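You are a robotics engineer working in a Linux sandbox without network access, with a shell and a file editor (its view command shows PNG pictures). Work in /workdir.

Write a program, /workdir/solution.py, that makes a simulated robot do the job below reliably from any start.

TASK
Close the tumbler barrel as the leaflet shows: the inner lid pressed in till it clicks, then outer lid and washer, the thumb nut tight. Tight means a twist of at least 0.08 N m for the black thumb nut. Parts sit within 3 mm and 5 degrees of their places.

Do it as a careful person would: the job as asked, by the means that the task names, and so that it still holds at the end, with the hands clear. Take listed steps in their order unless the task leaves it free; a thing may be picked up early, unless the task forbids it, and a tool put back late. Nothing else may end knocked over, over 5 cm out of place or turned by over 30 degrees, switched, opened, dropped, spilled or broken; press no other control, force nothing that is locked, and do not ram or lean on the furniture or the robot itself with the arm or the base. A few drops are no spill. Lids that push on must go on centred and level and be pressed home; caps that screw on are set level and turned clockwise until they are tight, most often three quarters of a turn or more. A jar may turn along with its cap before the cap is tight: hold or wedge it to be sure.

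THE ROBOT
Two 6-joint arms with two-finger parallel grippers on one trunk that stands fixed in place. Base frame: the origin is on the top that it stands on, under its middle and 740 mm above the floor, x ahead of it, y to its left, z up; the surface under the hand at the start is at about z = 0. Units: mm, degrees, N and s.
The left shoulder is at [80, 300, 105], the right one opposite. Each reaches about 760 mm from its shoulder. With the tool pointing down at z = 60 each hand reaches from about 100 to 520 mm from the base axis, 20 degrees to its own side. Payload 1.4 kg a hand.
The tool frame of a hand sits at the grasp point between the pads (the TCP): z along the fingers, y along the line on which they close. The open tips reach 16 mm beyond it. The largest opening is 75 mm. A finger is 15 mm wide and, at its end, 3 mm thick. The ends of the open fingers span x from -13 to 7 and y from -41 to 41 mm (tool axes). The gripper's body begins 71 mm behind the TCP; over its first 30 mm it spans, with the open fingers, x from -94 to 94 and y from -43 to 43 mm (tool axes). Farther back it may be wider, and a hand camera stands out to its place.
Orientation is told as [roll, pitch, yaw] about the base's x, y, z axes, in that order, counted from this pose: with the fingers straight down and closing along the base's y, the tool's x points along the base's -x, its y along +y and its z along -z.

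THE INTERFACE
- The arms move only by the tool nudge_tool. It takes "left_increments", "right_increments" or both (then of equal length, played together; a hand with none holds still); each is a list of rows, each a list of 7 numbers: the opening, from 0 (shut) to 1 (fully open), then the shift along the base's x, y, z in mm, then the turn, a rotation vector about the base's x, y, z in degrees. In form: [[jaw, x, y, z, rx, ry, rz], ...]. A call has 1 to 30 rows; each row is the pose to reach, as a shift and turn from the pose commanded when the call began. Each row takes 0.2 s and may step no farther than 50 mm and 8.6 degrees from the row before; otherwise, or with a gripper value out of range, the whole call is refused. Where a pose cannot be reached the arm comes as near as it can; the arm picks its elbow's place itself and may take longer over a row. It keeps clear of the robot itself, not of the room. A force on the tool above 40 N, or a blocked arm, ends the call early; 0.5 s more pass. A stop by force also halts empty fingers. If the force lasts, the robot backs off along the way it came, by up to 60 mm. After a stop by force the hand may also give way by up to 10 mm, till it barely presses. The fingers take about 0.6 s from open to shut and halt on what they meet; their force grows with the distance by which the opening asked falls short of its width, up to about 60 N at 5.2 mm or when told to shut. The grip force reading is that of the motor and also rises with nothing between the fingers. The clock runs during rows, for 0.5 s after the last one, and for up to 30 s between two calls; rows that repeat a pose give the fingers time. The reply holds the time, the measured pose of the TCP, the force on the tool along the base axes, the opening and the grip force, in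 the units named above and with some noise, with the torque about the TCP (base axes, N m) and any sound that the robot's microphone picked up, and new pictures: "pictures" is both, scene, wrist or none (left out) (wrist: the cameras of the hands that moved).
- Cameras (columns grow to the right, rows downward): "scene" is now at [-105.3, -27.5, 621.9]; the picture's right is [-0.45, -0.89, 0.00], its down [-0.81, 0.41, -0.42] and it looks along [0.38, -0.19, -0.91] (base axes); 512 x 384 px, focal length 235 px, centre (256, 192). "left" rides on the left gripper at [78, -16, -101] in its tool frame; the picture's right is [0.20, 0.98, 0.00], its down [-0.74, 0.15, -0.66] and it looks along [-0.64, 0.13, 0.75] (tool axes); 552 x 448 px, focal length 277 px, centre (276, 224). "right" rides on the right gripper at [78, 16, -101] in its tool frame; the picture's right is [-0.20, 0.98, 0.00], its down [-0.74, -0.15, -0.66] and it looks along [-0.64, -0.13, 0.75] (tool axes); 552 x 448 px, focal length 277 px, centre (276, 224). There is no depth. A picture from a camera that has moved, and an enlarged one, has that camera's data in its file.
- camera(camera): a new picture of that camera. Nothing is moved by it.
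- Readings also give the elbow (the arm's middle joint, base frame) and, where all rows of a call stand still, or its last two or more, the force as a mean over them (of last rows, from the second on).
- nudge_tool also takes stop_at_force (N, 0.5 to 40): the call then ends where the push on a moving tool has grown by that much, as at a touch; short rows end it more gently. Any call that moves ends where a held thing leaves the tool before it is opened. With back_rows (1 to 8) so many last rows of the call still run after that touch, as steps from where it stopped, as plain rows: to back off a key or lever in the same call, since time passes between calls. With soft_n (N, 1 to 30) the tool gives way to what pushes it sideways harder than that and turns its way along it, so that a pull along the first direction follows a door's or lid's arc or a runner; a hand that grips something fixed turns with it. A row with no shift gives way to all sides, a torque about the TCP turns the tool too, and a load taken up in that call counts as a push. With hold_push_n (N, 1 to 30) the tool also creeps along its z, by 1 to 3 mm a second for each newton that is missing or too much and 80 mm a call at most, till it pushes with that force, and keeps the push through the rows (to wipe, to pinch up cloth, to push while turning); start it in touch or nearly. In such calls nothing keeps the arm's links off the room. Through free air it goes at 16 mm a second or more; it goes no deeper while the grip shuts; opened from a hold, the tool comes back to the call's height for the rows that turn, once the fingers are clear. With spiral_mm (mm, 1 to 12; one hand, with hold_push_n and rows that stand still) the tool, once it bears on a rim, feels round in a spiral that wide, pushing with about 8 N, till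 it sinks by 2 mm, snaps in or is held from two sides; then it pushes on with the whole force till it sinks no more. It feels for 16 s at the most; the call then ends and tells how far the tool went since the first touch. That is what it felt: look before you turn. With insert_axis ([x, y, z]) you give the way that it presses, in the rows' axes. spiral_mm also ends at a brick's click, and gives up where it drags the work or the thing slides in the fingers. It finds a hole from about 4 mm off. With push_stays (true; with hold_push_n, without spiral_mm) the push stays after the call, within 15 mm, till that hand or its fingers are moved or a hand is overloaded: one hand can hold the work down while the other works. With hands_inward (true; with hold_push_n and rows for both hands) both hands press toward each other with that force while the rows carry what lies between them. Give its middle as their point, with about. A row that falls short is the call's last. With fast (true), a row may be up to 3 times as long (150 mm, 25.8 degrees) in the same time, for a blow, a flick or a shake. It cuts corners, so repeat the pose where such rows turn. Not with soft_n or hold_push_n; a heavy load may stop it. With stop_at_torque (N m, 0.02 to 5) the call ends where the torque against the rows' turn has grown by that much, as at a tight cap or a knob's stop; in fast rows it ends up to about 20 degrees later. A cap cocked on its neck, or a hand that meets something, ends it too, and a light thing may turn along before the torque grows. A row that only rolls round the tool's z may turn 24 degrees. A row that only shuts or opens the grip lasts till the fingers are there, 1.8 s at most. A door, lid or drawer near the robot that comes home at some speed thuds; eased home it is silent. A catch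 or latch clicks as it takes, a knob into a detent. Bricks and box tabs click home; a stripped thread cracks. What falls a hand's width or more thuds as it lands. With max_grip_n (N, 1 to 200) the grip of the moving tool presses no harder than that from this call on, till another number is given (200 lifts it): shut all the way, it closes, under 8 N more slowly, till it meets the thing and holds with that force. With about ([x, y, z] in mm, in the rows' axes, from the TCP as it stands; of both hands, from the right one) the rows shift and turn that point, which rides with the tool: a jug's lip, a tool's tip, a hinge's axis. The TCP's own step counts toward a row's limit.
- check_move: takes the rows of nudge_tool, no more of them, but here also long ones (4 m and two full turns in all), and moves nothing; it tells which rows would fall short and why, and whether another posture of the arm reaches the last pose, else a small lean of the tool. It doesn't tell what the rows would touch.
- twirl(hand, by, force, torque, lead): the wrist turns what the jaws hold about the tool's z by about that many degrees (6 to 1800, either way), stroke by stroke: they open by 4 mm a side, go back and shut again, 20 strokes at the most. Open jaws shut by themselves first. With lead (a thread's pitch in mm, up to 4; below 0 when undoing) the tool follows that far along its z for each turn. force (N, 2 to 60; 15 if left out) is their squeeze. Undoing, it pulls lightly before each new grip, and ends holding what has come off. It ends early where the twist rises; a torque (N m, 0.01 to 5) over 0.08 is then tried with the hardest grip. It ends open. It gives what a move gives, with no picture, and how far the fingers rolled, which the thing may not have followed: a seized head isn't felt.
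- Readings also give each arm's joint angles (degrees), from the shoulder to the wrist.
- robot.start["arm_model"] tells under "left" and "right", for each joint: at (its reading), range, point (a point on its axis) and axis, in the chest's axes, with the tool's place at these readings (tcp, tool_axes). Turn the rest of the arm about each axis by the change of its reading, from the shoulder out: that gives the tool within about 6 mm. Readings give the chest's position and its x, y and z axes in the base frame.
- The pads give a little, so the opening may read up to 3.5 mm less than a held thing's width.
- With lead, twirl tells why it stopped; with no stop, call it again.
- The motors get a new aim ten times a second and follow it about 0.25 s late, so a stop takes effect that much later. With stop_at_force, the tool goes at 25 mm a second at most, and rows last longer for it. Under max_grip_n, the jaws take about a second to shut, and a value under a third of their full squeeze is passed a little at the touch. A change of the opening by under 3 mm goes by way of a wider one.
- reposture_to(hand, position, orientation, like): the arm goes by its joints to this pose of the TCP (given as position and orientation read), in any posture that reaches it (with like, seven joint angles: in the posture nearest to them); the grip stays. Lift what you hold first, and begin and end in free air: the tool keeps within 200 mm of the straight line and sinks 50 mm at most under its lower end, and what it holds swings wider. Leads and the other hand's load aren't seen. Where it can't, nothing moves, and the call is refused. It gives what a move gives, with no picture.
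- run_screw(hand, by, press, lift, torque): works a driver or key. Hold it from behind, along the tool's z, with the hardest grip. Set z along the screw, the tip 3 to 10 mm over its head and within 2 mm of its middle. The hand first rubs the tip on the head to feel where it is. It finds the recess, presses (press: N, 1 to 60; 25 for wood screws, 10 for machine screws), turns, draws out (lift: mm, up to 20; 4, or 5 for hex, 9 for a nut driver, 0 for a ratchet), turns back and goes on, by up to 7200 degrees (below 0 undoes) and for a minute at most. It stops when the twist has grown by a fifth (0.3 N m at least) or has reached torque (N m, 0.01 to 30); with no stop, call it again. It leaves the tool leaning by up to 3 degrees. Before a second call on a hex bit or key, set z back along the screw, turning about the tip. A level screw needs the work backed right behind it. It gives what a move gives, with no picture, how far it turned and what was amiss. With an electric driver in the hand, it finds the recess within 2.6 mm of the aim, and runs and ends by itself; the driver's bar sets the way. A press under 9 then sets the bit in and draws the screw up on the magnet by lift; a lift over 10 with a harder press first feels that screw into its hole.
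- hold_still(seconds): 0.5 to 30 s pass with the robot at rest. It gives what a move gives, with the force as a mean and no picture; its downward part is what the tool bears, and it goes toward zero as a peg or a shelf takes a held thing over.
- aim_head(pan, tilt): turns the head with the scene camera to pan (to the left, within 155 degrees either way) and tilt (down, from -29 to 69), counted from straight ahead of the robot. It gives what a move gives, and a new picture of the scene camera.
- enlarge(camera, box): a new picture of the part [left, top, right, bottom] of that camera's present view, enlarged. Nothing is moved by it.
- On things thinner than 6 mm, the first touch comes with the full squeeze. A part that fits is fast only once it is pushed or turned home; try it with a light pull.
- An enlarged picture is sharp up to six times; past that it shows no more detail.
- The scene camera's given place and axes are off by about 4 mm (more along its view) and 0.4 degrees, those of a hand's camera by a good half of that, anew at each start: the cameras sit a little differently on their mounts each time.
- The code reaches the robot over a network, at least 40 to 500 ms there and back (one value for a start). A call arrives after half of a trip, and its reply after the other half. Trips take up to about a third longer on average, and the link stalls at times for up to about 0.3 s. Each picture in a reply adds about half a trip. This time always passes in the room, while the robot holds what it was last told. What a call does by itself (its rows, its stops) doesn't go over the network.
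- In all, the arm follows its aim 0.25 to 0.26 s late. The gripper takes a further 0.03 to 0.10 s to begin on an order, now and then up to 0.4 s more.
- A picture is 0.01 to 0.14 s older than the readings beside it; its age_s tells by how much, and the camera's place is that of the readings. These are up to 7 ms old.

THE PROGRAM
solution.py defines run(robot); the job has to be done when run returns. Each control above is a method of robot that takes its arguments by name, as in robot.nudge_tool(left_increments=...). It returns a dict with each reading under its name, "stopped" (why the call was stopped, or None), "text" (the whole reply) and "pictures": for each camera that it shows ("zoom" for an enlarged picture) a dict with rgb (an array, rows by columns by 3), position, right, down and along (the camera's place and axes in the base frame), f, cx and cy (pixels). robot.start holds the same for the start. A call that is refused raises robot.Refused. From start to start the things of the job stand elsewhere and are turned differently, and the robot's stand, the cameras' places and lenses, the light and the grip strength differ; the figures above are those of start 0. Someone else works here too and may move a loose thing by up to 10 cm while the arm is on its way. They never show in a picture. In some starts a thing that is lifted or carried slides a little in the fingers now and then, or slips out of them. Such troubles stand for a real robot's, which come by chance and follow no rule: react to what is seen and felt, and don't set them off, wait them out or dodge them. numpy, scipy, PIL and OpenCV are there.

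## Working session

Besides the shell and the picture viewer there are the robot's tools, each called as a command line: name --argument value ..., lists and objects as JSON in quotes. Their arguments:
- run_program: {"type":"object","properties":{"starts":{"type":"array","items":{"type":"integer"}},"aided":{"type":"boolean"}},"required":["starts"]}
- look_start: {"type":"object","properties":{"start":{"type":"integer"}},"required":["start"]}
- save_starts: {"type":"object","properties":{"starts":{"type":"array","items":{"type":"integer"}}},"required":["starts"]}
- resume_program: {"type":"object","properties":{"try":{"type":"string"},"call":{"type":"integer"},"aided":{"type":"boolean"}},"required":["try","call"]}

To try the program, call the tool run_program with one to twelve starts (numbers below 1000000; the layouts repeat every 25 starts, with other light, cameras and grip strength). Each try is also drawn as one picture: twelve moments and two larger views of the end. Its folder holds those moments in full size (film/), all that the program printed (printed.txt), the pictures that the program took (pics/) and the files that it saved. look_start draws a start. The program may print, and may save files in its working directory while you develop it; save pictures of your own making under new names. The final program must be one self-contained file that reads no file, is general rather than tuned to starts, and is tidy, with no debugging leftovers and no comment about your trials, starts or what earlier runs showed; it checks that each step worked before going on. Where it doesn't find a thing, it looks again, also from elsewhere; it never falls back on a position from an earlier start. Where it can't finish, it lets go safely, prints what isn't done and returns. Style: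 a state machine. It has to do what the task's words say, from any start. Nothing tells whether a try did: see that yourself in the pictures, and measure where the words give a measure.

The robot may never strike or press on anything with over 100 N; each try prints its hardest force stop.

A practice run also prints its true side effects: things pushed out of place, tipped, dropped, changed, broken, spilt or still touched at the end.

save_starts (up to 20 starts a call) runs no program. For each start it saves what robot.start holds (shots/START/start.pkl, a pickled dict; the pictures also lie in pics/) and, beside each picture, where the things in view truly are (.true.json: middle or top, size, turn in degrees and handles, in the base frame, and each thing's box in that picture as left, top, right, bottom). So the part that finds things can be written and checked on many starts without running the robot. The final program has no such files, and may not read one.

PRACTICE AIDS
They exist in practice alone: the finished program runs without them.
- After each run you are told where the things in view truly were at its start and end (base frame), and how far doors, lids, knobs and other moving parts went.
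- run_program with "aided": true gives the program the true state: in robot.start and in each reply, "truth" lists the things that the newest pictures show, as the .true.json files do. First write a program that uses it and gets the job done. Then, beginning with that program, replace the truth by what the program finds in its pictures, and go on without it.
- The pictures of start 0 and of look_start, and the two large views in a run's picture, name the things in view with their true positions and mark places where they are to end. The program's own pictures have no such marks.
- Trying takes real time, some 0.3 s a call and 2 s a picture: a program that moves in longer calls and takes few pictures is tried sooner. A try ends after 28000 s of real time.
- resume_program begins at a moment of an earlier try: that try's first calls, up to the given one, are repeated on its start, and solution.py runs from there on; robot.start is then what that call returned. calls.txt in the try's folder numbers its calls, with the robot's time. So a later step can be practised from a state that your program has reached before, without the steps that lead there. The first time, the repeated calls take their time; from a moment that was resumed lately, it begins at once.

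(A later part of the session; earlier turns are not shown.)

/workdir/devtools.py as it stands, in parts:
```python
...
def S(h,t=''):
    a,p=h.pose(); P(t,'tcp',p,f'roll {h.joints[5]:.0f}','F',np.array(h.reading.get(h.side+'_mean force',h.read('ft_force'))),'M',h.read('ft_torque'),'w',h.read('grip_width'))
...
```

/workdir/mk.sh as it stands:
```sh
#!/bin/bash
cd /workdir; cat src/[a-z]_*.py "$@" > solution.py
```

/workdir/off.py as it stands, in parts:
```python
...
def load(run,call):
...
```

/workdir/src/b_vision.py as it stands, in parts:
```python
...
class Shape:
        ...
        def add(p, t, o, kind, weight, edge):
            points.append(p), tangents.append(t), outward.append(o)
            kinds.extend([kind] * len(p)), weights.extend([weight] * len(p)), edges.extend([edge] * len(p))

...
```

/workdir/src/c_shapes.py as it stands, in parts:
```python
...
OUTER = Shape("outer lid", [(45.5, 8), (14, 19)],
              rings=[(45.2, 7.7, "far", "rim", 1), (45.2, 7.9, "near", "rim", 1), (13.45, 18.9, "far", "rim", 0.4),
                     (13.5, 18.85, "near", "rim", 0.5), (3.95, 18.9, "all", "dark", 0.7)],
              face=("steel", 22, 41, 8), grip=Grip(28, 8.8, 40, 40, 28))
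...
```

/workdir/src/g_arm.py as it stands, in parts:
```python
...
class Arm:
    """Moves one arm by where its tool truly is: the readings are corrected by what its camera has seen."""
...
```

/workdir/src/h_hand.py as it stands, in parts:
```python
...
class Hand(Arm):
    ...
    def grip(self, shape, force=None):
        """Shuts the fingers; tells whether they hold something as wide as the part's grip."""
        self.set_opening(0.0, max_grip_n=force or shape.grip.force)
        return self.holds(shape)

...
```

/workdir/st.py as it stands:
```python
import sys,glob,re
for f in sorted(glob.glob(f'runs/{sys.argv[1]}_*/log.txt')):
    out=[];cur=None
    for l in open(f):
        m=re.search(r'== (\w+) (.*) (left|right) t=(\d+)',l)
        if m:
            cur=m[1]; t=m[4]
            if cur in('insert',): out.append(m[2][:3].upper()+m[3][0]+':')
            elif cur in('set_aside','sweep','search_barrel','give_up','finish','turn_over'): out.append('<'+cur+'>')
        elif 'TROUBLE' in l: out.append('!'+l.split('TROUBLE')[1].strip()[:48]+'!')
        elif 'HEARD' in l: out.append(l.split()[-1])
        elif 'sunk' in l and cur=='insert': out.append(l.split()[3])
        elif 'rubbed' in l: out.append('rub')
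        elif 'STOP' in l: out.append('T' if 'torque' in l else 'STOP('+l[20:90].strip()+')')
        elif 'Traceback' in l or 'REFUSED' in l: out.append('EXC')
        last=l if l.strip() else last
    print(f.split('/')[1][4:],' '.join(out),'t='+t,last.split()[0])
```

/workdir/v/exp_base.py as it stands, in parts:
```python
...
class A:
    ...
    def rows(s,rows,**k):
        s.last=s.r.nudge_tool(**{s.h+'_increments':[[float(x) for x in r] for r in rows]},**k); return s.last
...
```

```bash
cd /workdir && python3 t29.py 2>&1 | tail -50; cat t29.py
```

```text
018_start43 INNr (-0.2,-1.1) OUTr (-0.8,0.6) WASr (0.6,0.8) s0.64 NUTr (0.4,0.6) s0.44
018_start46 INNr (-0.3,0.9) OUTr (1.1,-0.8) WASr (2.1,-1.4) s0.57 NUTr (1.8,-0.3) s0.54
018_start49 INNr (-0.8,1.2) OUTr (-1.3,1.3) WASr (0.5,-0.1) s0.60 NUTr (-0.2,1.1) s0.50
018_start63 INNr (0.5,0.2) OUTr (0.5,0.2) WASr (0.0,0.0) s0.62 NUTr (0.6,1.3) s0.60
018_start66 INNl (0.8,-0.6) OUTl (0.6,0.8) WASl (0.0,0.0) s0.59 NUTl (2.2,-0.3) s0.63
018_start67 INNl (1.1,0.9) OUTl (-0.3,-1.0) WASl (1.9,-0.6) s0.57 NUTl (1.0,-0.1) s0.49
018_start69 INNr (0.7,-0.7) OUTr (-0.7,-0.7) WASr (-1.4,-0.2) s0.57 NUTr (0.7,-0.0) s0.48
018_start70 INNl (1.4,-0.4) OUTl (0.9,-0.5) WASl (1.1,-0.1) s0.51
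018_start72 INNr (-0.4,-0.3)
018_start73 INNl (0.7,-0.7) OUTr (0.9,2.0) WASl (2.1,-0.8) s0.57 NUTl (0.3,-0.4) s0.48
018_start76 INNl (0.4,0.3) OUTr (0.8,1.8) WASl (-0.4,-1.8) s0.54 NUTl (-0.0,-1.4) s0.53
018_start79 INNl (1.4,0.2) OUTl (2.2,-0.4) WASl (1.2,-0.9) s0.53 NUTl (0.5,-1.0) s0.45
024_start63 INNr (1.2,1.0) INNr (0.5,0.8) OUTr (-0.6,1.0) WASr (0.0,0.0) s0.64 NUTr (0.5,2.2) s0.42
024_start70 INNl (1.4,-0.4) OUTl (2.0,-0.5) WASl (2.4,-0.8) s0.48 NUTl (2.6,-1.6) s0.51
024_start72 INNr (-0.7,0.1)
024_start73 INNl (0.0,0.0) OUTr (0.9,-0.5) WASl (0.0,0.0) s0.61 NUTl (-0.6,-0.8) s0.21
024_start94 INNr (0.7,-1.4) OUTr (-0.0,-1.4) WASr (-0.4,0.3) s0.63 NUTr (-1.1,0.4) s0.55
024_start95 INNl (0.8,-1.6) OUTl (2.1,-2.3) WASl (1.8,-0.8) s0.48 NUTl (0.8,-1.6) s0.48
024_start96 INNr (-0.5,1.4) OUTr (0.8,1.0) WASr (-0.8,0.8) s0.54 NUTr (2.8,1.0) s0.47
024_start97 INNr (-0.7,0.7) OUTr (0.5,-0.9) WASr (1.5,0.5) s0.60 NUTr (-0.1,0.7) s0.57
# error of the first aim: true offset of the part at the first touch / entry, in the tool frame (x toward camera)
import pickle,glob,re,numpy as np
from scipy.spatial.transform import Rotation as R
for f in sorted(glob.glob('runs/024_*/log.pkl')+glob.glob('runs/018_*/log.pkl')):
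    L=pickle.load(open(f,'rb')); txt=open(f.replace('.pkl','.txt')).read(); out=[]
    for m in re.finditer(r'\[(\d+)\] == insert (\w+) (\w+).*?\[(\d+)\] lowered',txt,re.S):
        name={'INNER':'inner lid','OUTER':'outer lid','WASHER':'brass washer','NUT':'black thumb nut'}[m[2]]
        ent={'INNER':80,'OUTER':97,'WASHER':112,'NUT':112}[m[2]]
        d=[]
        for c in L['calls'][int(m[1]):int(m[4])]:
            tr={t['name']:t for t in c[2].get('truth') or []}
            if name in tr and 'tumbler barrel' in tr and m[3]+'_orientation' in c[2] and ent+.5<=tr[name]['foot_top_z'][0]<ent+5:
                A=R.from_euler('xyz',c[2][m[3]+'_orientation'],degrees=True).as_matrix()@np.diag([-1,1,-1.])
                d.append((A.T@np.r_[np.array(tr[name]['centre'][:2])-tr['tumbler barrel']['centre'][:2],0])[:2])
        tip=re.search(r'STUD_TIP.*?off \[(.*?)\].*sup ([\d.]+)',m[0])
        out.append(f"{m[2][:3]}{m[3][0]} "+('(%.1f,%.1f)'%tuple(np.mean(d[-2:],0)) if d else '?')+(f' s{tip[2]}' if tip else ''))
    print(f[5:16],' '.join(out))
```

```bash
cd /workdir && for f in runs/0[1-3]*/log.txt; do awk -v f=$f '/== /{s=$0} /STOP.*held thing left/{print f, s}' $f; done; for f in runs/0[1-3]*/log.txt; do awk -v f=$f '/== /{s=$0} /not in the hand/{print "NOT IN HAND",f, s}' $f; done
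```

```text
runs/015_start40/log.txt [74] == pick outer lid right t=103
runs/015_start47/log.txt [94] == carry outer lid right t=123
runs/015_start54/log.txt [120] == carry outer lid left t=171
runs/017_start54/log.txt [163] == set_aside UPTURNED right t=366
runs/017_start54/log.txt [182] == pick UPTURNED right t=393
runs/017_start54/log.txt [248] == pick UPTURNED right t=465
runs/018_start46/log.txt [69] == pick OUTER right t=98
runs/021_start54/log.txt [16] == turn_over UPTURNED right t=229
runs/021_start54/log.txt [236] == turn_over UPTURNED right t=591
runs/021_start54/log.txt [313] == turn_over UPTURNED right t=717
runs/021_start54/log.txt [435] == turn_over UPTURNED right t=925
runs/021_start54/log.txt [835] == pick UPTURNED right t=1482
runs/022_start54/log.txt [16] == turn_over UPTURNED right t=229
runs/023_start54/log.txt [16] == turn_over UPTURNED right t=229
runs/027_start63/log.txt [27] == set_aside NUT right t=477
runs/030_start113/log.txt [483] == carry OUTER right t=549
runs/030_start119/log.txt [70] == pick OUTER right t=137
NOT IN HAND runs/010_start14/log.txt 
NOT IN HAND runs/010_start14/log.txt 
NOT IN HAND runs/010_start3/log.txt 
NOT IN HAND runs/010_start3/log.txt 
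NOT IN HAND runs/013_start3/log.txt [245] == carry inner lid right t=280
NOT IN HAND runs/013_start3/log.txt [255] == carry inner lid right t=288
NOT IN HAND runs/015_start47/log.txt [81] == set_aside outer lid right t=112
NOT IN HAND runs/017_start54/log.txt [142] == pick UPTURNED right t=346
NOT IN HAND runs/024_start72/log.txt [95] == carry OUTER right t=155
```

```bash
cd /workdir && cat > x4.py <<'E'
_pl=Arm.play
DROPPED=set(); RNG=[]
def pl(s,rows,**k):
    if not RNG: RNG.append(np.random.default_rng(int(abs(s.robot.start['right_position'][0]*10))))
    if s.load is not None and SNAPS[-1][1]=='carry' and len(rows)>3 and s.load[0] not in DROPPED and s.load[0] is not OUTER and RNG[0].random()<0.7:
        DROPPED.add(s.load[0]); n=RNG[0].integers(1,len(rows))
        _pl(s,rows[:n],**k); S(s,'DROP')
        for jaw in (min(1,(s.load[0].grip.width+8)/75),0.0):
            s.reading=s.robot.nudge_tool(**{s.side+'_increments':[[jaw,0,0,0,0,0,0]]})
        s.aim=s.read_pose
        return 'the held thing left the tool'
    return _pl(s,rows,**k)
Arm.play=pl
E
./mk.sh devtools.py x4.py
```

```text
(no output)
```

run_program --starts '[100,103,105,117,110,118]' --aided true

```text
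start 100: the program ran to its end; ended at 883 s after 479 calls; force stops 0; side effects: none; picture: runs/031_start100/film.png
truly, at the start (base frame, mm): tumbler barrel middle [117.0, -50.0, 40.0], turned -1.0 degrees; outer lid middle [349.0, -360.0, 19.0], turned 153.0 degrees; inner lid middle [265.0, -209.0, 31.0], turned -158.0 degrees; black thumb nut middle [30.0, -148.0, 7.0], turned 144.0 degrees; lid board middle [309.0, -268.0, 9.0], turned -39.0 degrees; tumbler barrel leaflet middle [418.0, 5.0, 133.0], turned -55.0 degrees; purple display cloth middle [769.0, -435.0, 16.0], its own corners [[742.0, -444.0, 1.0], [823.0, -519.0, 1.0], [773.0, -512.0, 3.0], [800.0, -359.0, 1.0]], 31% lying open; yellow dusting cloth middle [654.0, -635.0, 21.0], its own corners [[682.0, -577.0, 1.0], [717.0, -674.0, 1.0], [644.0, -680.0, 1.0], [579.0, -561.0, 1.0]], 22% lying open
truly, at the end (base frame, mm): tumbler barrel middle [118.0, -50.0, 40.0], turned 3.0 degrees; outer lid middle [118.0, -50.0, 84.0], turned -120.0 degrees; inner lid middle [118.0, -50.0, 90.0], turned -114.0 degrees; black thumb nut middle [118.0, -50.0, 102.0], turned 45.0 degrees; lid board middle [309.0, -268.0, 9.0], turned -39.0 degrees; tumbler barrel leaflet middle [418.0, 5.0, 133.0], turned -55.0 degrees
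Trouble: the right arm was stopped on its way: the held thing left the tool
Trouble: the right arm was stopped on its way: the held thing left the tool
Trouble: the right arm was stopped on its way: the held thing left the tool
Trouble: the fingers do not get down beside the thumb nut
The barrel is closed.

start 103: the program ran to its end; ended at 1948 s after 842 calls; force stops 0; side effects: none; picture: runs/031_start103/film.png
truly, at the start (base frame, mm): tumbler barrel middle [126.0, -47.0, 40.0], turned -113.0 degrees; outer lid middle [297.0, -297.0, 19.0], turned -64.0 degrees; inner lid middle [284.0, -166.0, 31.0], turned 135.0 degrees; black thumb nut middle [432.0, -414.0, 7.0], turned -79.0 degrees; lid board middle [300.0, -266.0, 9.0], turned -57.0 degrees; tumbler barrel leaflet middle [386.0, 11.0, 133.0], turned -51.0 degrees; purple display cloth middle [769.0, -435.0, 16.0], its own corners [[742.0, -444.0, 1.0], [823.0, -519.0, 1.0], [773.0, -512.0, 3.0], [800.0, -359.0, 1.0]], 31% lying open; yellow dusting cloth middle [654.0, -635.0, 21.0], its own corners [[682.0, -577.0, 1.0], [717.0, -674.0, 1.0], [644.0, -680.0, 1.0], [579.0, -561.0, 1.0]], 22% lying open
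truly, at the end (base frame, mm): tumbler barrel middle [189.0, 11.0, 40.0], turned 166.0 degrees; outer lid middle [297.0, -297.0, 19.0], turned -64.0 degrees; brass washer middle [227.0, -254.0, 18.0], turned 123.0 degrees; inner lid middle [47.0, 153.0, 16.0], turned -50.0 degrees; black thumb nut middle [432.0, -414.0, 7.0], turned -79.0 degrees; lid board middle [300.0, -266.0, 9.0], turned -57.0 degrees; tumbler barrel leaflet middle [406.0, 23.0, 133.0], turned -55.0 degrees
Trouble: the right arm was stopped on its way: the held thing left the tool
Trouble: the inner lid is not where it was
Trouble: the inner lid is nowhere to be seen
Trouble: the inner lid is nowhere to be seen
Trouble: the inner lid is nowhere to be seen
Trouble: the inner lid is nowhere to be seen
Trouble: the right arm was stopped on its way: stopped in row 4 (right hand): the held thing left the tool; the commanded pose is now the measured one
Trouble: the inner lid is nowhere to be seen
Trouble: the inner lid is nowhere to be seen
Trouble: the inner lid is nowhere to be seen
Not done: the inner lid pressed in, the outer lid put on, the washer put on, the thumb nut tightened

start 105: the program ran to its end; ended at 8010 s after 4116 calls; force stops 0; side effects: none; picture: runs/031_start105/film.png
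truly, at the start (base frame, mm): tumbler barrel middle [111.0, -68.0, 40.0], turned 107.0 degrees; outer lid middle [411.0, -350.0, 16.0], turned -63.0 degrees; inner lid middle [224.0, -148.0, 28.0], turned 53.0 degrees; black thumb nut middle [335.0, -160.0, 7.0], turned -123.0 degrees; lid board middle [286.0, -289.0, 9.0], turned -37.0 degrees; tumbler barrel leaflet middle [394.0, 9.0, 133.0], turned -47.0 degrees; purple display cloth middle [769.0, -435.0, 16.0], its own corners [[742.0, -444.0, 1.0], [823.0, -519.0, 1.0], [773.0, -512.0, 3.0], [800.0, -359.0, 1.0]], 31% lying open; yellow dusting cloth middle [654.0, -635.0, 21.0], its own corners [[682.0, -577.0, 1.0], [717.0, -674.0, 1.0], [644.0, -680.0, 1.0], [579.0, -561.0, 1.0]], 22% lying open
truly, at the end (base frame, mm): tumbler barrel middle [106.0, -82.0, 40.0], turned 74.0 degrees; outer lid middle [107.0, -82.0, 84.0], turned -179.0 degrees; inner lid middle [106.0, -81.0, 90.0], turned 51.0 degrees; black thumb nut middle [105.0, -81.0, 102.0], turned 167.0 degrees; lid board middle [286.0, -289.0, 9.0], turned -37.0 degrees; tumbler barrel leaflet middle [394.0, 9.0, 133.0], turned -47.0 degrees
Trouble: the inner lid does not go in
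Trouble: the right arm was stopped on its way: the held thing left the tool
Trouble: the right arm was stopped on its way: the held thing left the tool
Trouble: the right arm was stopped on its way: the held thing left the tool
Trouble: the nut does not get tight
Trouble: the nut does not get tight
Trouble: the nut does not get tight
Trouble: the nut does not get tight
Trouble: the nut does not get tight
Trouble: the nut does not get tight
Trouble: the nut does not get tight
Not done: the thumb nut tightened

start 117: the program ran to its end; ended at 740 s after 501 calls; force stops 0; side effects: none; picture: runs/031_start117/film.png
truly, at the start (base frame, mm): tumbler barrel middle [179.0, 223.0, 40.0], turned -180.0 degrees; outer lid middle [153.0, -125.0, 19.0], turned -134.0 degrees; brass washer middle [109.0, -20.0, 18.0], turned 90.0 degrees; inner lid middle [271.0, 17.0, 30.0], turned 178.0 degrees; black thumb nut middle [289.0, -56.0, 7.0], turned -152.0 degrees; purple display cloth middle [386.0, -501.0, 16.0], its own corners [[361.0, -488.0, 1.0], [365.0, -599.0, 1.0], [334.0, -558.0, 3.0], [462.0, -469.0, 1.0]], 31% lying open; tumbler barrel leaflet middle [443.0, 93.0, 133.0], turned -83.0 degrees; lid board middle [164.0, -70.0, 9.0], turned -90.0 degrees; yellow dusting cloth middle [163.0, -562.0, 21.0], its own corners [[224.0, -541.0, 1.0], [181.0, -633.0, 1.0], [125.0, -586.0, 1.0], [163.0, -456.0, 1.0]], 22% lying open
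truly, at the end (base frame, mm): tumbler barrel middle [173.0, 225.0, 40.0], turned 150.0 degrees; outer lid middle [172.0, 225.0, 84.0], turned -121.0 degrees; inner lid middle [173.0, 225.0, 90.0], turned 176.0 degrees; black thumb nut middle [173.0, 225.0, 102.0], turned -143.0 degrees; purple display cloth middle [386.0, -501.0, 16.0], its own corners [[361.0, -488.0, 1.0], [365.0, -599.0, 1.0], [334.0, -558.0, 3.0], [462.0, -469.0, 1.0]], 31% lying open; yellow dusting cloth middle [163.0, -562.0, 21.0], its own corners [[224.0, -541.0, 1.0], [181.0, -633.0, 1.0], [125.0, -586.0, 1.0], [163.0, -456.0, 1.0]], 22% lying open; tumbler barrel leaflet middle [443.0, 93.0, 133.0], turned -83.0 degrees; lid board middle [164.0, -70.0, 9.0], turned -90.0 degrees
Trouble: the left arm was stopped on its way: the held thing left the tool
Trouble: the left arm was stopped: stopped in row 3 (left hand): the held thing left the tool; the commanded pose is now the measured one
The barrel is closed.

start 110: the program ran to its end; ended at 946 s after 547 calls; force stops 0; side effects: none; picture: runs/031_start110/film.png
truly, at the start (base frame, mm): tumbler barrel middle [107.0, -76.0, 40.0], turned -89.0 degrees; outer lid middle [463.0, -418.0, 15.0], turned -129.0 degrees; inner lid middle [308.0, -236.0, 31.0], turned -67.0 degrees; lid board middle [309.0, -369.0, 9.0], turned -49.0 degrees; tumbler barrel leaflet middle [368.0, -50.0, 133.0], turned -42.0 degrees; purple display cloth middle [769.0, -505.0, 16.0], its own corners [[742.0, -515.0, 1.0], [823.0, -590.0, 1.0], [773.0, -582.0, 3.0], [800.0, -430.0, 1.0]], 31% lying open
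truly, at the end (base frame, mm): tumbler barrel middle [107.0, -78.0, 40.0], turned -88.0 degrees; outer lid middle [107.0, -77.0, 84.0], turned 41.0 degrees; inner lid middle [107.0, -78.0, 90.0], turned 105.0 degrees; black thumb nut middle [107.0, -78.0, 102.0], turned 107.0 degrees; lid board middle [309.0, -369.0, 9.0], turned -49.0 degrees; tumbler barrel leaflet middle [369.0, -50.0, 133.0], turned -42.0 degrees
Trouble: the right arm was stopped on its way: the held thing left the tool
Trouble: the right arm was stopped: stopped in row 4 (right hand): the held thing left the tool; the commanded pose is now the measured one
Trouble: the right arm was stopped on its way: stopped in row 25 (right hand): the held thing left the tool; the commanded pose is now the measured one
Trouble: the outer lid is not where it was
Trouble: the right arm was stopped on its way: the held thing left the tool
Trouble: the right arm was stopped on its way: the held thing left the tool
Trouble: the thumb nut does not sit where it belongs
The barrel is closed.

start 118: the program ran to its end; ended at 882 s after 534 calls; force stops 0; side effects: none; picture: runs/031_start118/film.png
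truly, at the start (base frame, mm): tumbler barrel middle [196.0, -90.0, 40.0], turned -173.0 degrees; outer lid middle [436.0, -370.0, 15.0], turned 178.0 degrees; brass washer middle [225.0, -305.0, 18.0], turned 128.0 degrees; inner lid middle [265.0, -232.0, 31.0], turned 93.0 degrees; black thumb nut middle [24.0, -127.0, 7.0], turned 163.0 degrees; lid board middle [299.0, -311.0, 9.0], turned -52.0 degrees; tumbler barrel leaflet middle [382.0, 19.0, 133.0], turned -47.0 degrees; purple display cloth middle [769.0, -435.0, 16.0], its own corners [[742.0, -444.0, 1.0], [823.0, -519.0, 1.0], [773.0, -512.0, 3.0], [800.0, -359.0, 1.0]], 31% lying open; yellow dusting cloth middle [654.0, -635.0, 21.0], its own corners [[682.0, -577.0, 1.0], [717.0, -674.0, 1.0], [644.0, -680.0, 1.0], [579.0, -561.0, 1.0]], 22% lying open
truly, at the end (base frame, mm): tumbler barrel middle [194.0, -91.0, 40.0], turned -175.0 degrees; outer lid middle [194.0, -91.0, 84.0], turned -127.0 degrees; inner lid middle [194.0, -91.0, 90.0], turned 122.0 degrees; black thumb nut middle [194.0, -91.0, 102.0], turned 47.0 degrees; lid board middle [299.0, -311.0, 9.0], turned -52.0 degrees; tumbler barrel leaflet middle [382.0, 19.0, 133.0], turned -47.0 degrees
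Trouble: the right arm was stopped on its way: the held thing left the tool
Trouble: the outer lid is not where it was
Trouble: the right arm was stopped: stopped in row 4 (right hand): the held thing left the tool; the commanded pose is now the measured one
Trouble: the right arm was stopped on its way: the held thing left the tool
Trouble: the right arm was stopped on its way: the held thing left the tool
The barrel is closed.
```

```bash
cd /workdir; python3 st.py 031; grep -h -A1 "DROP" runs/031_*/log.txt | grep DROP | cut -c1-70
```

```text
start100 !the right arm was stopped on its way: the held t! <search_barrel> INNr: 1.2 snap OUTr: 5.8 !the right arm was stopped on its way: the held t! <search_barrel> WASr: -1.8 thud !the right arm was stopped on its way: the held t! <search_barrel> !the fingers do not get down beside the thumb nut! NUTr: 5.4 T T <finish> t=874 [477]
start103 thud !the right arm was stopped on its way: the held t! <search_barrel> !the inner lid is not where it was! <sweep> !the inner lid is nowhere to be seen! <sweep> !the inner lid is nowhere to be seen! <sweep> !the inner lid is nowhere to be seen! <sweep> !the inner lid is nowhere to be seen! <sweep> STOP(n row 4 (right hand): the held thing left the tool; the commanded pose) !the right arm was stopped on its way: stopped in! <sweep> !the inner lid is nowhere to be seen! <sweep> !the inner lid is nowhere to be seen! <sweep> !the inner lid is nowhere to be seen! <give_up> <finish> t=1934 [840]
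start105 INNr: 10.3 10.4 11.5 10.4 11.6 11.6 10.7 11.5 11.9 11.5 11.5 11.3 11.4 12.0 11.3 11.3 11.9 11.4 !the inner lid does not go in! <set_aside> !the right arm was stopped on its way: the held t! <search_barrel> INNr: 0.3 snap OUTr: 5.6 thud !the right arm was stopped on its way: the held t! <search_barrel> WASr: -1.3 !the right arm was stopped on its way: the held t! <search_barrel> NUTr: -4.6 !the nut does not get tight! <search_barrel> T !the nut does not get tight! <search_barrel> pop snap T !the nut does not get tight! <search_barrel> !the nut does not get tight! <search_barrel> T !the nut does not get tight! <search_barrel> T !the nut does not get tight! <search_barrel> !the nut does not get tight! <search_barrel> <give_up> <finish> t=7999 [4114]
start110 !the right arm was stopped on its way: the held t! <search_barrel> INNr: 0.5 snap STOP(n row 4 (right hand): the held thing left the tool; the commanded pose) !the right arm was stopped: stopped in row 4 (rig! <search_barrel> STOP(n row 25 (right hand): the held thing left the tool; the commanded pos) thud !the right arm was stopped on its way: stopped in! <search_barrel> !the outer lid is not where it was! OUTr: 5.7 thud !the right arm was stopped on its way: the held t! <search_barrel> WASr: -0.3 !the right arm was stopped on its way: the held t! <search_barrel> NUTr: 6.2 T T !the thumb nut does not sit where it belongs! <search_barrel> <finish> t=937 [545]
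start117 INNl: -0.4 snap OUTl: 1.0 WASl: -1.1 !the left arm was stopped on its way: the held th! <search_barrel> NUTl: 14.4 13.9 13.7 14.5 14.5 3.9 STOP(n row 3 (left hand): the held thing left the tool; the commanded pose) !the left arm was stopped: stopped in row 3 (left! <search_barrel> T T <finish> t=732 [499]
start118 !the right arm was stopped on its way: the held t! <search_barrel> INNr: 0.8 snap !the outer lid is not where it was! STOP(n row 4 (right hand): the held thing left the tool; the commanded pose) !the right arm was stopped: stopped in row 4 (rig! <search_barrel> OUTr: 5.8 thud !the right arm was stopped on its way: the held t! <search_barrel> WASr: 16.6 15.5 -1.6 !the right arm was stopped on its way: the held t! <search_barrel> NUTr: 4.7 T T <finish> t=877 [532]
[33] DROP tcp [135.78 -63.78 133.9 ] roll -1 F [ 0.9 -0.4 -0.4] M [-0.
[153] DROP tcp [ 242.19 -208.81   90.72] roll 31 F [-2.5 -3.1 -2.5] M 
[237] DROP tcp [ 76.85 -98.31 144.58] roll 10 F [-0.3 -2.  -1.8] M [0.
[36] DROP tcp [193.83 -90.77 148.99] roll -11 F [-0.5 -1.8 -3.8] M [ 0
[366] DROP tcp [ 277.84 -177.41   97.54] roll -2 F [6.4 2.4 1.1] M [ 0
[492] DROP tcp [ 178.74 -117.58  150.51] roll 19 F [2.6 2.8 0.6] M [-0
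[589] DROP tcp [103.91 -64.93 152.44] roll 7 F [-2.4 -5.8 -2.2] M [ 0.
[32] DROP tcp [ 281.74 -160.08   94.23] roll -2 F [-5.8 -1.7 -3.5] M [
[225] DROP tcp [ 204.83 -134.64  133.42] roll 14 F [-2.  -2.9 -4.6] M 
[316] DROP tcp [ 376.12 -334.56   93.6 ] roll -3 F [ 4.6 -1.4  0.4] M 
[174] DROP tcp [295.61 -36.14  65.  ] roll 14 F [-5.9  7.  -2.6] M [-0
[38] DROP tcp [196.45 -80.98 125.01] roll -1 F [-3.2 -4.5 -3.3] M [ 0.
[206] DROP tcp [ 239.86 -174.16  123.53] roll 14 F [-2.8 -3.4 -2.3] M 
[314] DROP tcp [195.03 -69.94 155.04] roll -4 F [-2.9 -5.1 -4. ] M [-0
```

```bash
cd /workdir && ./mk.sh && grep -n "== insert NUT" runs/031_start105/log.txt; awk '/== insert NUT/{p=1} p' runs/031_start105/log.txt | grep -v "look " | cut -c1-150 | sed -n 1,100p
```

```text
220:[625] == insert NUT right t=736
[625] == insert NUT right t=736
[637] lowered, left 0.0 tcp [105.63 -72.4  125.48] roll 1 F [-0.4 -0.5  0.8] M [-0.02  0.06 -0.04] w 26.5
[640] sunk, left -4.6 tcp [105.45 -72.56 111.85] roll 1 F [1.8 4.1 8.4] M [-0.04  0.12  0.01] w 26.5
[641] == screw NUT right t=750
[645] wheel 78>165 at 165 tcp [106.61 -67.46 110.25] roll 78 F [0.8 2.3 1.4] M [-0.04  0.02 -0.04] w 41.3
[650] wheel 165>-15 at -14 tcp [106.33 -69.75 109.88] roll -80 F [0.6 1.6 7.1] M [ 0.06 -0.09  0.06] w 27.0
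[650] ([110.0, -67.0, 102.0], 149.0, 180, [95.0, 109.0]) ([111.0, -68.0, 40.0], 107.0) 84.0 22.0
[653] wheel -14>163 at 163 tcp [107.76 -70.92 113.02] roll 76 F [-0.1  1.6  0.2] M [ 0.01  0.01 -0.02] w 39.0
[658] wheel 163>-17 at -16 tcp [104.82 -69.84 111.19] roll -82 F [1.2 0.8 8.8] M [ 0.   -0.01  0.06] w 27.0
[658] ([111.0, -68.0, 102.0], -29.0, 180, [95.0, 109.0]) ([111.0, -68.0, 40.0], 107.0) 84.0 22.0
[661] wheel -16>167 at 167 tcp [106.45 -71.46 111.73] roll 80 F [1.3 1.9 0.1] M [ 0.04 -0.08 -0.06] w 39.0
[666] wheel 167>-13 at -13 tcp [106.26 -69.92 109.86] roll -78 F [0.4 1.  7. ] M [-0.06 -0.04  0.08] w 27.0
[666] ([110.0, -68.0, 102.0], 151.0, 179, [95.0, 109.0]) ([111.0, -68.0, 40.0], 107.0) 84.0 22.0
[669] wheel -13>164 at 165 tcp [107.81 -68.44 112.8 ] roll 78 F [0.  2.7 1.5] M [-0.02  0.02 -0.04] w 39.0
[674] wheel 164>-16 at -15 tcp [106.23 -69.52 109.71] roll -81 F [1.8 3.7 7.5] M [ 0.02 -0.07  0.12] w 26.8
[674] ([110.0, -68.0, 102.0], -26.0, 180, [95.0, 109.0]) ([111.0, -68.0, 40.0], 106.0) 84.0 22.0
[677] wheel -15>168 at 168 tcp [106.84 -69.31 111.48] roll 81 F [ 1.2  0.6 -0.2] M [ 0.06 -0.02 -0.01] w 39.8
[686] wheel 168>-12 at -12 tcp [105.64 -69.98 110.84] roll -77 F [0.6 1.3 7.5] M [ 0.02 -0.03  0.07] w 26.8
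[686] ([110.0, -68.0, 102.0], 159.0, 180, [95.0, 109.0]) ([111.0, -68.0, 40.0], 106.0) 83.0 21.0
[689] wheel -12>165 at 165 tcp [108.23 -69.81 113.59] roll 78 F [0.8 2.2 1. ] M [ 0.01 -0.02  0.02] w 39.8
[697] wheel 165>-15 at -14 tcp [107.35 -70.17 108.6 ] roll -80 F [1.9 1.4 8.7] M [ 0.04 -0.11  0.1 ] w 26.3
[697] ([111.0, -68.0, 102.0], -15.0, 179, [95.0, 109.0]) ([111.0, -68.0, 40.0], 106.0) 83.0 21.0
[700] wheel -14>163 at 163 tcp [106.94 -68.92 109.85] roll 76 F [1.9 6.1 3. ] M [-0.06  0.06 -0.05] w 39.3
[713] wheel 163>-17 at -16 tcp [106.25 -69.43 110.53] roll -82 F [1.  0.6 8.9] M [ 0.18 -0.05  0.06] w 26.3
[713] ([110.0, -68.0, 102.0], 165.0, 179, [95.0, 109.0]) ([111.0, -68.0, 40.0], 106.0) 83.0 21.0
[716] wheel -16>167 at 166 tcp [109.05 -69.24 113.01] roll 80 F [-0.4  0.8  0.5] M [0.08 0.02 0.02] w 39.3
[722] wheel 167>-13 at -13 tcp [104.72 -69.62 110.96] roll -79 F [0.9 2.  9.9] M [ 0.14 -0.11  0.05] w 26.3
[722] ([110.0, -68.0, 102.0], -13.0, 180, [95.0, 109.0]) ([111.0, -68.0, 40.0], 106.0) 83.0 21.0
[725] wheel -13>164 at 164 tcp [107.76 -69.43 112.04] roll 78 F [-0.4  1.5  1.2] M [ 0.03 -0.02 -0.01] w 39.3
[738] wheel 164>-16 at -15 tcp [106.75 -70.11 109.27] roll -81 F [ 1.7  0.5 11.5] M [ 0.14 -0.17  0.1 ] w 26.3
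[738] ([110.0, -68.0, 102.0], 166.0, 179, [95.0, 109.0]) ([111.0, -68.0, 40.0], 106.0) 83.0 21.0
[741] wheel -15>162 at 162 tcp [106.76 -67.69 110.08] roll 76 F [2.  5.1 3. ] M [-0.02  0.01  0.04] w 39.3
[751] wheel 162>-18 at -17 tcp [105.66 -69.52 111.17] roll -83 F [1.  0.3 9.4] M [ 0.18 -0.07  0.06] w 26.3
[751] ([110.0, -68.0, 102.0], -15.0, 179, [95.0, 109.0]) ([111.0, -68.0, 40.0], 106.0) 83.0 21.0
[754] wheel -17>166 at 165 tcp [109.03 -68.84 114.21] roll 79 F [1.6 3.7 0.5] M [-0.02  0.03 -0.01] w 39.3
[762] wheel 166>-14 at -14 tcp [106.44 -70.14 110.38] roll -79 F [ 1.   0.7 11.5] M [ 0.02 -0.26  0.08] w 26.3
[762] ([111.0, -68.0, 102.0], 166.0, 180, [95.0, 109.0]) ([111.0, -68.0, 40.0], 106.0) 83.0 20.0
[765] wheel -14>163 at 163 tcp [107.05 -69.51 112.02] roll 76 F [-0.1  1.6  1.2] M [ 0.02 -0.01 -0.04] w 39.3
[771] wheel 163>-17 at -16 tcp [105.63 -69.57 110.74] roll -81 F [-0.8 -0.1 10.5] M [ 0.13 -0.18  0.07] w 26.3
[771] ([111.0, -68.0, 102.0], -15.0, 180, [95.0, 109.0]) ([111.0, -68.0, 40.0], 106.0) 83.0 20.0
[774] wheel -16>167 at 167 tcp [108.44 -70.1  112.79] roll 81 F [0.6 1.8 0.3] M [ 0.    0.   -0.01] w 39.3
[787] wheel 167>-13 at -12 tcp [106.05 -70.24 110.58] roll -77 F [ 0.7  0.1 10.3] M [ 0.09 -0.11  0.08] w 26.3
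[787] ([110.0, -68.0, 102.0], 168.0, 179, [95.0, 109.0]) ([111.0, -68.0, 40.0], 106.0) 83.0 20.0
[790] wheel -12>165 at 165 tcp [107.85 -69.51 112.45] roll 78 F [2.6 5.6 2.7] M [-0.05 -0.04 -0.12] w 39.3
[795] wheel 165>-15 at -14 tcp [105.94 -69.97 109.94] roll -80 F [ 1.8  1.2 12.1] M [-0.04 -0.13  0.08] w 26.3
[795] ([111.0, -68.0, 102.0], -12.0, 180, [95.0, 109.0]) ([111.0, -68.0, 40.0], 105.0) 83.0 20.0
[798] wheel -14>163 at 163 tcp [106.85 -70.31 111.61] roll 76 F [0.3 1.8 0.1] M [ 0.   -0.02  0.02] w 39.3
[804] wheel 163>-17 at -16 tcp [106.87 -71.18 109.31] roll -81 F [ 1.   1.7 10.4] M [-0.13 -0.14  0.09] w 26.3
[804] ([111.0, -69.0, 102.0], 167.0, 180, [95.0, 109.0]) ([111.0, -69.0, 40.0], 105.0) 82.0 20.0
[807] wheel -16>167 at 167 tcp [108.75 -70.03 113.1 ] roll 80 F [1.2 1.1 0.7] M [-0.01  0.   -0.04] w 39.3
[816] wheel 167>-13 at -12 tcp [105.85 -69.97 109.72] roll -79 F [ 1.3  0.6 12.8] M [ 0.05 -0.04  0.08] w 26.3
[816] ([110.0, -68.0, 102.0], -13.0, 179, [95.0, 109.0]) ([111.0, -69.0, 40.0], 105.0) 82.0 20.0
[819] wheel -12>165 at 164 tcp [107.74 -68.32 110.97] roll 78 F [-0.1 -1.6 -0.7] M [ 0.02  0.   -0.01] w 39.3
[832] wheel 165>-15 at -15 tcp [105.77 -70.45 108.84] roll -80 F [ 0.7  1.9 10.9] M [ 0.04 -0.09  0.08] w 26.3
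[832] ([110.0, -68.0, 102.0], 168.0, 180, [95.0, 109.0]) ([111.0, -69.0, 40.0], 105.0) 82.0 20.0
[835] wheel -15>162 at 162 tcp [109.04 -70.   111.84] roll 75 F [0.5 2.1 2.1] M [ 0.08  0.07 -0.09] w 39.3
[846] wheel 162>-18 at -17 tcp [105.76 -70.55 109.14] roll -83 F [1.  1.7 9.9] M [ 0.02 -0.11  0.05] w 26.3
[846] ([110.0, -68.0, 102.0], -15.0, 180, [95.0, 109.0]) ([111.0, -69.0, 40.0], 105.0) 82.0 19.0
[849] wheel -17>166 at 165 tcp [107.55 -70.28 111.73] roll 79 F [0.7 1.  0.6] M [ 0.01 -0.01  0.  ] w 39.3
[856] wheel 166>-14 at -14 tcp [105.15 -70.14 109.71] roll -80 F [ 3.1  0.4 11. ] M [ 0.14 -0.07  0.06] w 26.3
[856] ([110.0, -68.0, 102.0], 166.0, 179, [95.0, 110.0]) ([111.0, -69.0, 40.0], 105.0) 82.0 19.0
[859] wheel -14>163 at 162 tcp [106.   -66.23 112.46] roll 75 F [ 0.3  1.4 -0.3] M [ 0.02 -0.01 -0.01] w 39.3
[864] wheel 163>-17 at -17 tcp [106.64 -70.76 109.51] roll -82 F [ 0.8  1.5 11.5] M [-0.05 -0.16  0.09] w 26.3
[864] ([111.0, -69.0, 102.0], -15.0, 180, [95.0, 109.0]) ([111.0, -69.0, 40.0], 105.0) 82.0 19.0
[867] wheel -17>166 at 166 tcp [106.76 -71.57 110.82] roll 80 F [0.5 1.1 0.3] M [ 0.01  0.01 -0.01] w 39.3
[875] wheel 166>-14 at -13 tcp [105.75 -70.24 109.99] roll -78 F [ 1.2 -0.1 11.3] M [ 0.16 -0.17  0.07] w 26.3
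[875] ([110.0, -68.0, 102.0], 167.0, 179, [95.0, 109.0]) ([111.0, -69.0, 40.0], 105.0) 82.0 19.0
[878] wheel -13>164 at 164 tcp [109.27 -70.04 111.36] roll 78 F [0.4 2.3 1.2] M [ 0.02 -0.02 -0.02] w 39.3
[888] wheel 164>-16 at -15 tcp [106.45 -70.39 109.08] roll -81 F [-0.6  0.1 10.1] M [ 0.05 -0.03  0.01] w 26.3
[888] ([110.0, -68.0, 102.0], -14.0, 179, [95.0, 109.0]) ([111.0, -69.0, 40.0], 105.0) 82.0 19.0
[891] wheel -15>168 at 167 tcp [106.83 -68.1  111.19] roll 80 F [0.4 1.8 0. ] M [ 0.02 -0.02 -0.02] w 39.3
[900] wheel 168>-12 at -12 tcp [105.96 -70.58 110.86] roll -78 F [ 2.4 -0.2  9.7] M [ 0.16 -0.01  0.04] w 26.3
[900] ([110.0, -69.0, 102.0], 167.0, 179, [95.0, 109.0]) ([111.0, -69.0, 40.0], 104.0) 81.0 19.0
[903] wheel -12>165 at 164 tcp [108.54 -67.93 113.48] roll 78 F [0.2 1.6 1.2] M [ 0.04 -0.01 -0.01] w 39.3
[909] wheel 165>-15 at -14 tcp [105.64 -70.2  109.58] roll -80 F [ 0.8  0.7 11.8] M [ 0.03 -0.26  0.09] w 26.3
[909] ([110.0, -68.0, 102.0], -12.0, 180, [95.0, 109.0]) ([111.0, -69.0, 40.0], 104.0) 81.0 18.0
[912] wheel -14>163 at 163 tcp [105.93 -69.03 111.24] roll 76 F [0.4 1.3 0.8] M [ 0.02 -0.01 -0.04] w 39.3
[919] wheel 163>-17 at -16 tcp [106.16 -71.77 109.35] roll -82 F [-0.1  0.3  9.3] M [-0.05 -0.12  0.02] w 26.3
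[919] ([110.0, -69.0, 102.0], 166.0, 180, [95.0, 109.0]) ([111.0, -69.0, 40.0], 104.0) 81.0 18.0
[922] wheel -16>167 at 167 tcp [106.12 -70.07 110.76] roll 80 F [0.3 2.7 1.2] M [-0.02  0.02 -0.01] w 39.3
[932] wheel 167>-13 at -12 tcp [105.76 -70.57 108.41] roll -78 F [ 1.2  0.3 11.6] M [ 0.14 -0.14  0.06] w 26.3
[932] ([110.0, -69.0, 102.0], -13.0, 179, [95.0, 109.0]) ([111.0, -69.0, 40.0], 104.0) 81.0 18.0
[935] wheel -12>165 at 164 tcp [106.31 -69.29 109.87] roll 77 F [0.9 0.7 0.1] M [0.03 0.   0.  ] w 39.3
[942] wheel 165>-15 at -15 tcp [105.34 -70.58 109.57] roll -81 F [ 2.1  0.4 10.9] M [ 0.05 -0.14  0.09] w 26.3
[942] ([110.0, -69.0, 102.0], 167.0, 180, [95.0, 109.0]) ([110.0, -69.0, 40.0], 104.0) 81.0 18.0
[945] wheel -15>162 at 162 tcp [104.8  -68.87 111.19] roll 75 F [0.3 0.8 0.9] M [-0.03  0.   -0.11] w 39.3
[950] wheel 162>-18 at -17 tcp [105.86 -71.62 109.28] roll -83 F [1.9 1.5 8.6] M [ 0.05 -0.05  0.1 ] w 26.5
[950] ([110.0, -69.0, 102.0], -13.0, 180, [95.0, 109.0]) ([110.0, -69.0, 40.0], 104.0) 81.0 18.0
[953] wheel -17>166 at 166 tcp [106.22 -70.01 112.08] roll 79 F [0.7 1.9 0.6] M [ 0.01  0.   -0.02] w 39.5
[962] wheel 166>-14 at -13 tcp [105.45 -70.94 108.93] roll -79 F [ 1.7  0.6 10.7] M [ 0.1  -0.11  0.04] w 26.3
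[962] ([110.0, -69.0, 102.0], 168.0, 179, [95.0, 109.0]) ([110.0, -69.0, 40.0], 104.0) 81.0 18.0
[965] wheel -13>164 at 164 tcp [107.03 -67.79 112.73] roll 77 F [0.3 2.3 1. ] M [ 0.03  0.   -0.02] w 39.3
[973] wheel 164>-16 at -16 tcp [105.35 -70.65 109.87] roll -82 F [ 1.1  0.7 11.2] M [ 0.09 -0.12  0.06] w 26.3
[973] ([110.0, -69.0, 102.0], -13.0, 180, [95.0, 109.0]) ([110.0, -69.0, 40.0], 104.0) 81.0 18.0
[976] wheel -16>167 at 167 tcp [107.21 -69.05 113.44] roll 80 F [0.1 1.8 0.8] M [ 0.02 -0.03 -0.05] w 39.3
[988] wheel 167>-13 at -12 tcp [105.26 -70.63 109.54] roll -77 F [ 0.8  0.  10.9] M [ 0.1  -0.12  0.05] w 26.3
[988] ([110.0, -69.0, 102.0], 168.0, 179, [95.0, 109.0]) ([110.0, -69.0, 40.0], 103.0) 80.0 18.0
[991] wheel -12>165 at 165 tcp [106.1  -70.56 111.95] roll 78 F [ 0.6  0.2 -0.1] M [0.07 0.   0.01] w 39.3
[1002] wheel 165>-15 at -14 tcp [105.67 -71.49 109.41] roll -80 F [ 2.3  1.3 10.9] M [ 0.   -0.11  0.07] w 26.3
[1002] ([110.0, -69.0, 102.0], -12.0, 179, [95.0, 109.0]) ([110.0, -69.0, 40.0], 103.0) 80.0 17.0
```

```bash
cd /workdir && sed -n '/== insert INNER/,/== recover/p' runs/031_start105/log.txt | head -24 | cut -c1-170; sed -n 1,12p runs/031_start105/log.txt | cut -c1-200; ls -la --time-style=full-iso runs/031_*/printed.txt
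```

```text
[35] == insert INNER right t=78
[36]  look 10 BARREL foot [  3.49  -0.36 122.42] off [ 0.46  0.29 -0.02] tilt 0.1 sup 0.81 seen 0.54 at [107.73 -70.83   0.18]
[43] lowered, left 6.7 tcp [108.02 -69.41 102.31] roll 2 F [ 0.1  0.2 -0.1] M [ 0.09 -0.04  0.02] w 16.9
[44] sunk, left 10.3 tcp [108.43 -69.8  101.9 ] roll 2 F [-1.6 -1.5  6.2] M [ 0.15 -0.21 -0.01] w 16.9
[45]  look 11 INNER foot [ 0.14 -0.15 23.17] off [-0.01 -0.01 -0.  ] tilt 0.1 sup 0.65 seen 0.80 at [108.55 -69.79  78.73]
[56] lowered, left 6.9 tcp [106.83 -71.18 102.46] roll 1 F [1.5 1.6 3.7] M [-0.17  0.15  0.09] w 16.6
[57] sunk, left 10.4 tcp [107.03 -71.29 101.97] roll 1 F [0.4 2.1 5.9] M [-0.2   0.19 -0.03] w 16.6
[58]  look 12 INNER foot [ 0.17 -0.15 23.17] off [ 0.03 -0.    0.  ] tilt 0.2 sup 0.64 seen 0.80 at [107.17 -71.35  78.8 ]
[73] lowered, left 7.6 tcp [110.62 -69.06 103.16] roll 2 F [0.7 2.6 4.5] M [ 0.03 -0.09  0.06] w 16.6
[74] sunk, left 11.5 tcp [110.62 -69.45 103.05] roll 2 F [-0.1  1.4  8.9] M [ 0.09 -0.34  0.08] w 16.9
[75]  look 13 INNER foot [ 0.19 -0.15 23.16] off [ 0.01 -0.   -0.01] tilt 0.1 sup 0.72 seen 0.80 at [110.86 -69.31  79.89]
[90] lowered, left 7.4 tcp [106.11 -68.68 103.  ] roll 1 F [0.5 0.6 1.6] M [0.09 0.04 0.01] w 16.9
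[92] sunk, left 10.4 tcp [106.12 -69.17 101.97] roll 1 F [ 0.7 -0.8  5.6] M [ 0.17  0.1  -0.01] w 16.9
[93]  look 14 INNER foot [ 0.16 -0.15 23.17] off [-0.03  0.    0.01] tilt 0.1 sup 0.64 seen 0.80 at [106.17 -69.27  78.8 ]
[109] lowered, left 7.9 tcp [108.74 -72.32 103.47] roll 1 F [0.6 2.8 5.5] M [-0.11 -0.12 -0.02] w 16.9
[110] sunk, left 11.6 tcp [108.34 -72.5  103.17] roll 1 F [-0.6  0.5  8.6] M [-0.17 -0.21  0.03] w 16.9
[111]  look 15 INNER foot [ 0.17 -0.17 23.14] off [ 0.01 -0.03 -0.03] tilt 0.2 sup 0.69 seen 0.80 at [108.58 -72.62  80.02]
[121] lowered, left 8.4 tcp [109.52 -67.42 103.93] roll 2 F [-0.4  2.5  6.2] M [0.2  0.09 0.05] w 16.9
[123] sunk, left 11.6 tcp [109.42 -68.14 103.14] roll 2 F [-0.2  2.   7.6] M [ 0.18 -0.24  0.06] w 16.9
[124]  look 16 INNER foot [ 0.14 -0.16 23.15] off [-0.03  0.01  0.  ] tilt 0.2 sup 0.72 seen 0.80 at [109.58 -67.98  80.  ]
[137] lowered, left 7.0 tcp [105.73 -70.77 102.55] roll 1 F [2.2 3.3 5.2] M [-0.12  0.21 -0.04] w 16.9
[138] sunk, left 10.7 tcp [106.43 -71.17 102.25] roll 1 F [1.6 1.6 6.9] M [-0.12  0.22 -0.04] w 16.9
[139]  look 17 INNER foot [ 0.13 -0.15 23.16] off [-0.01  0.02  0.01] tilt 0.2 sup 0.64 seen 0.80 at [106.52 -71.3   79.09]
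[149] lowered, left 7.8 tcp [111.34 -71.45 103.41] roll 2 F [-0.4  1.3  5.4] M [ 0.01 -0.1   0.01] w 16.9
[0] == survey INNER right t=0
[9] {'barrel': [108.0, -71.0, 0.0], 'inner lid': [224.0, -154.0, 6.0], 'outer lid': [404.0, -351.0, 6.0], 'thumb nut': [328.0, -162.0, 1.0], 'washer': [209.0, -304.0, 17.0]} [ 282.2  -289.4   142.35]
[9] == choose INNER right t=9
[13]  look 0 BARREL foot [-15.55   8.   133.77] off [ 2.01 -1.33 -0.62] tilt 2.3 sup 0.81 seen 0.96 at [108.04 -73.2    0.57]
[14]  look 1 INNER foot [  10.19 -132.58  125.02] off [-0.26  0.46  0.42] tilt 0.8 sup 0.86 seen 1.00 at [ 223.44 -153.29    5.51]
[16]  look 2 INNER foot [ 8.55 -2.06 68.49] off [ 2.07 -1.1   0.49] tilt 0.3 sup 0.91 seen 1.00 at [ 226.07 -153.9     5.19]
[18]  look 3 OUTER foot [ 5.1  -5.17 54.17] off [-1.1  -0.65 -0.47] tilt 0.8 sup 0.75 seen 1.00 at [ 404.92 -351.68    6.66]
[18] tilt 0 aside None err [ 0.17 -1.    0.27 -0.55 -0.87  0.79 -1.78 -5.8  -1.98  1.32]
[18] == choose INNER right t=52
[18] tilt 0 aside None err [ 0.17 -1.    0.27 -0.55 -0.87  0.79 -1.78 -5.8  -1.98  1.32]
[18] == pick INNER right t=52
[21]  look 4 INNER foot [ 1.45 -0.09 77.19] off [ 1.46  0.47 -0.89] tilt 0.4 sup 0.88 seen 1.00 at [ 223.47 -153.78    5.62]
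-rw-r--r-- 1 agent agent 308 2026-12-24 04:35:10.408412120 +0000 runs/031_start100/printed.txt
-rw-r--r-- 1 agent agent 686 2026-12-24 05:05:21.517378369 +0000 runs/031_start103/printed.txt
-rw-r--r-- 1 agent agent 552 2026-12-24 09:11:14.159668260 +0000 runs/031_start105/printed.txt
-rw-r--r-- 1 agent agent 638 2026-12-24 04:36:51.216917064 +0000 runs/031_start110/printed.txt
-rw-r--r-- 1 agent agent 235 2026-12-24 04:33:21.272417021 +0000 runs/031_start117/printed.txt
-rw-r--r-- 1 agent agent 433 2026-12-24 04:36:01.004603000 +0000 runs/031_start118/printed.txt
```

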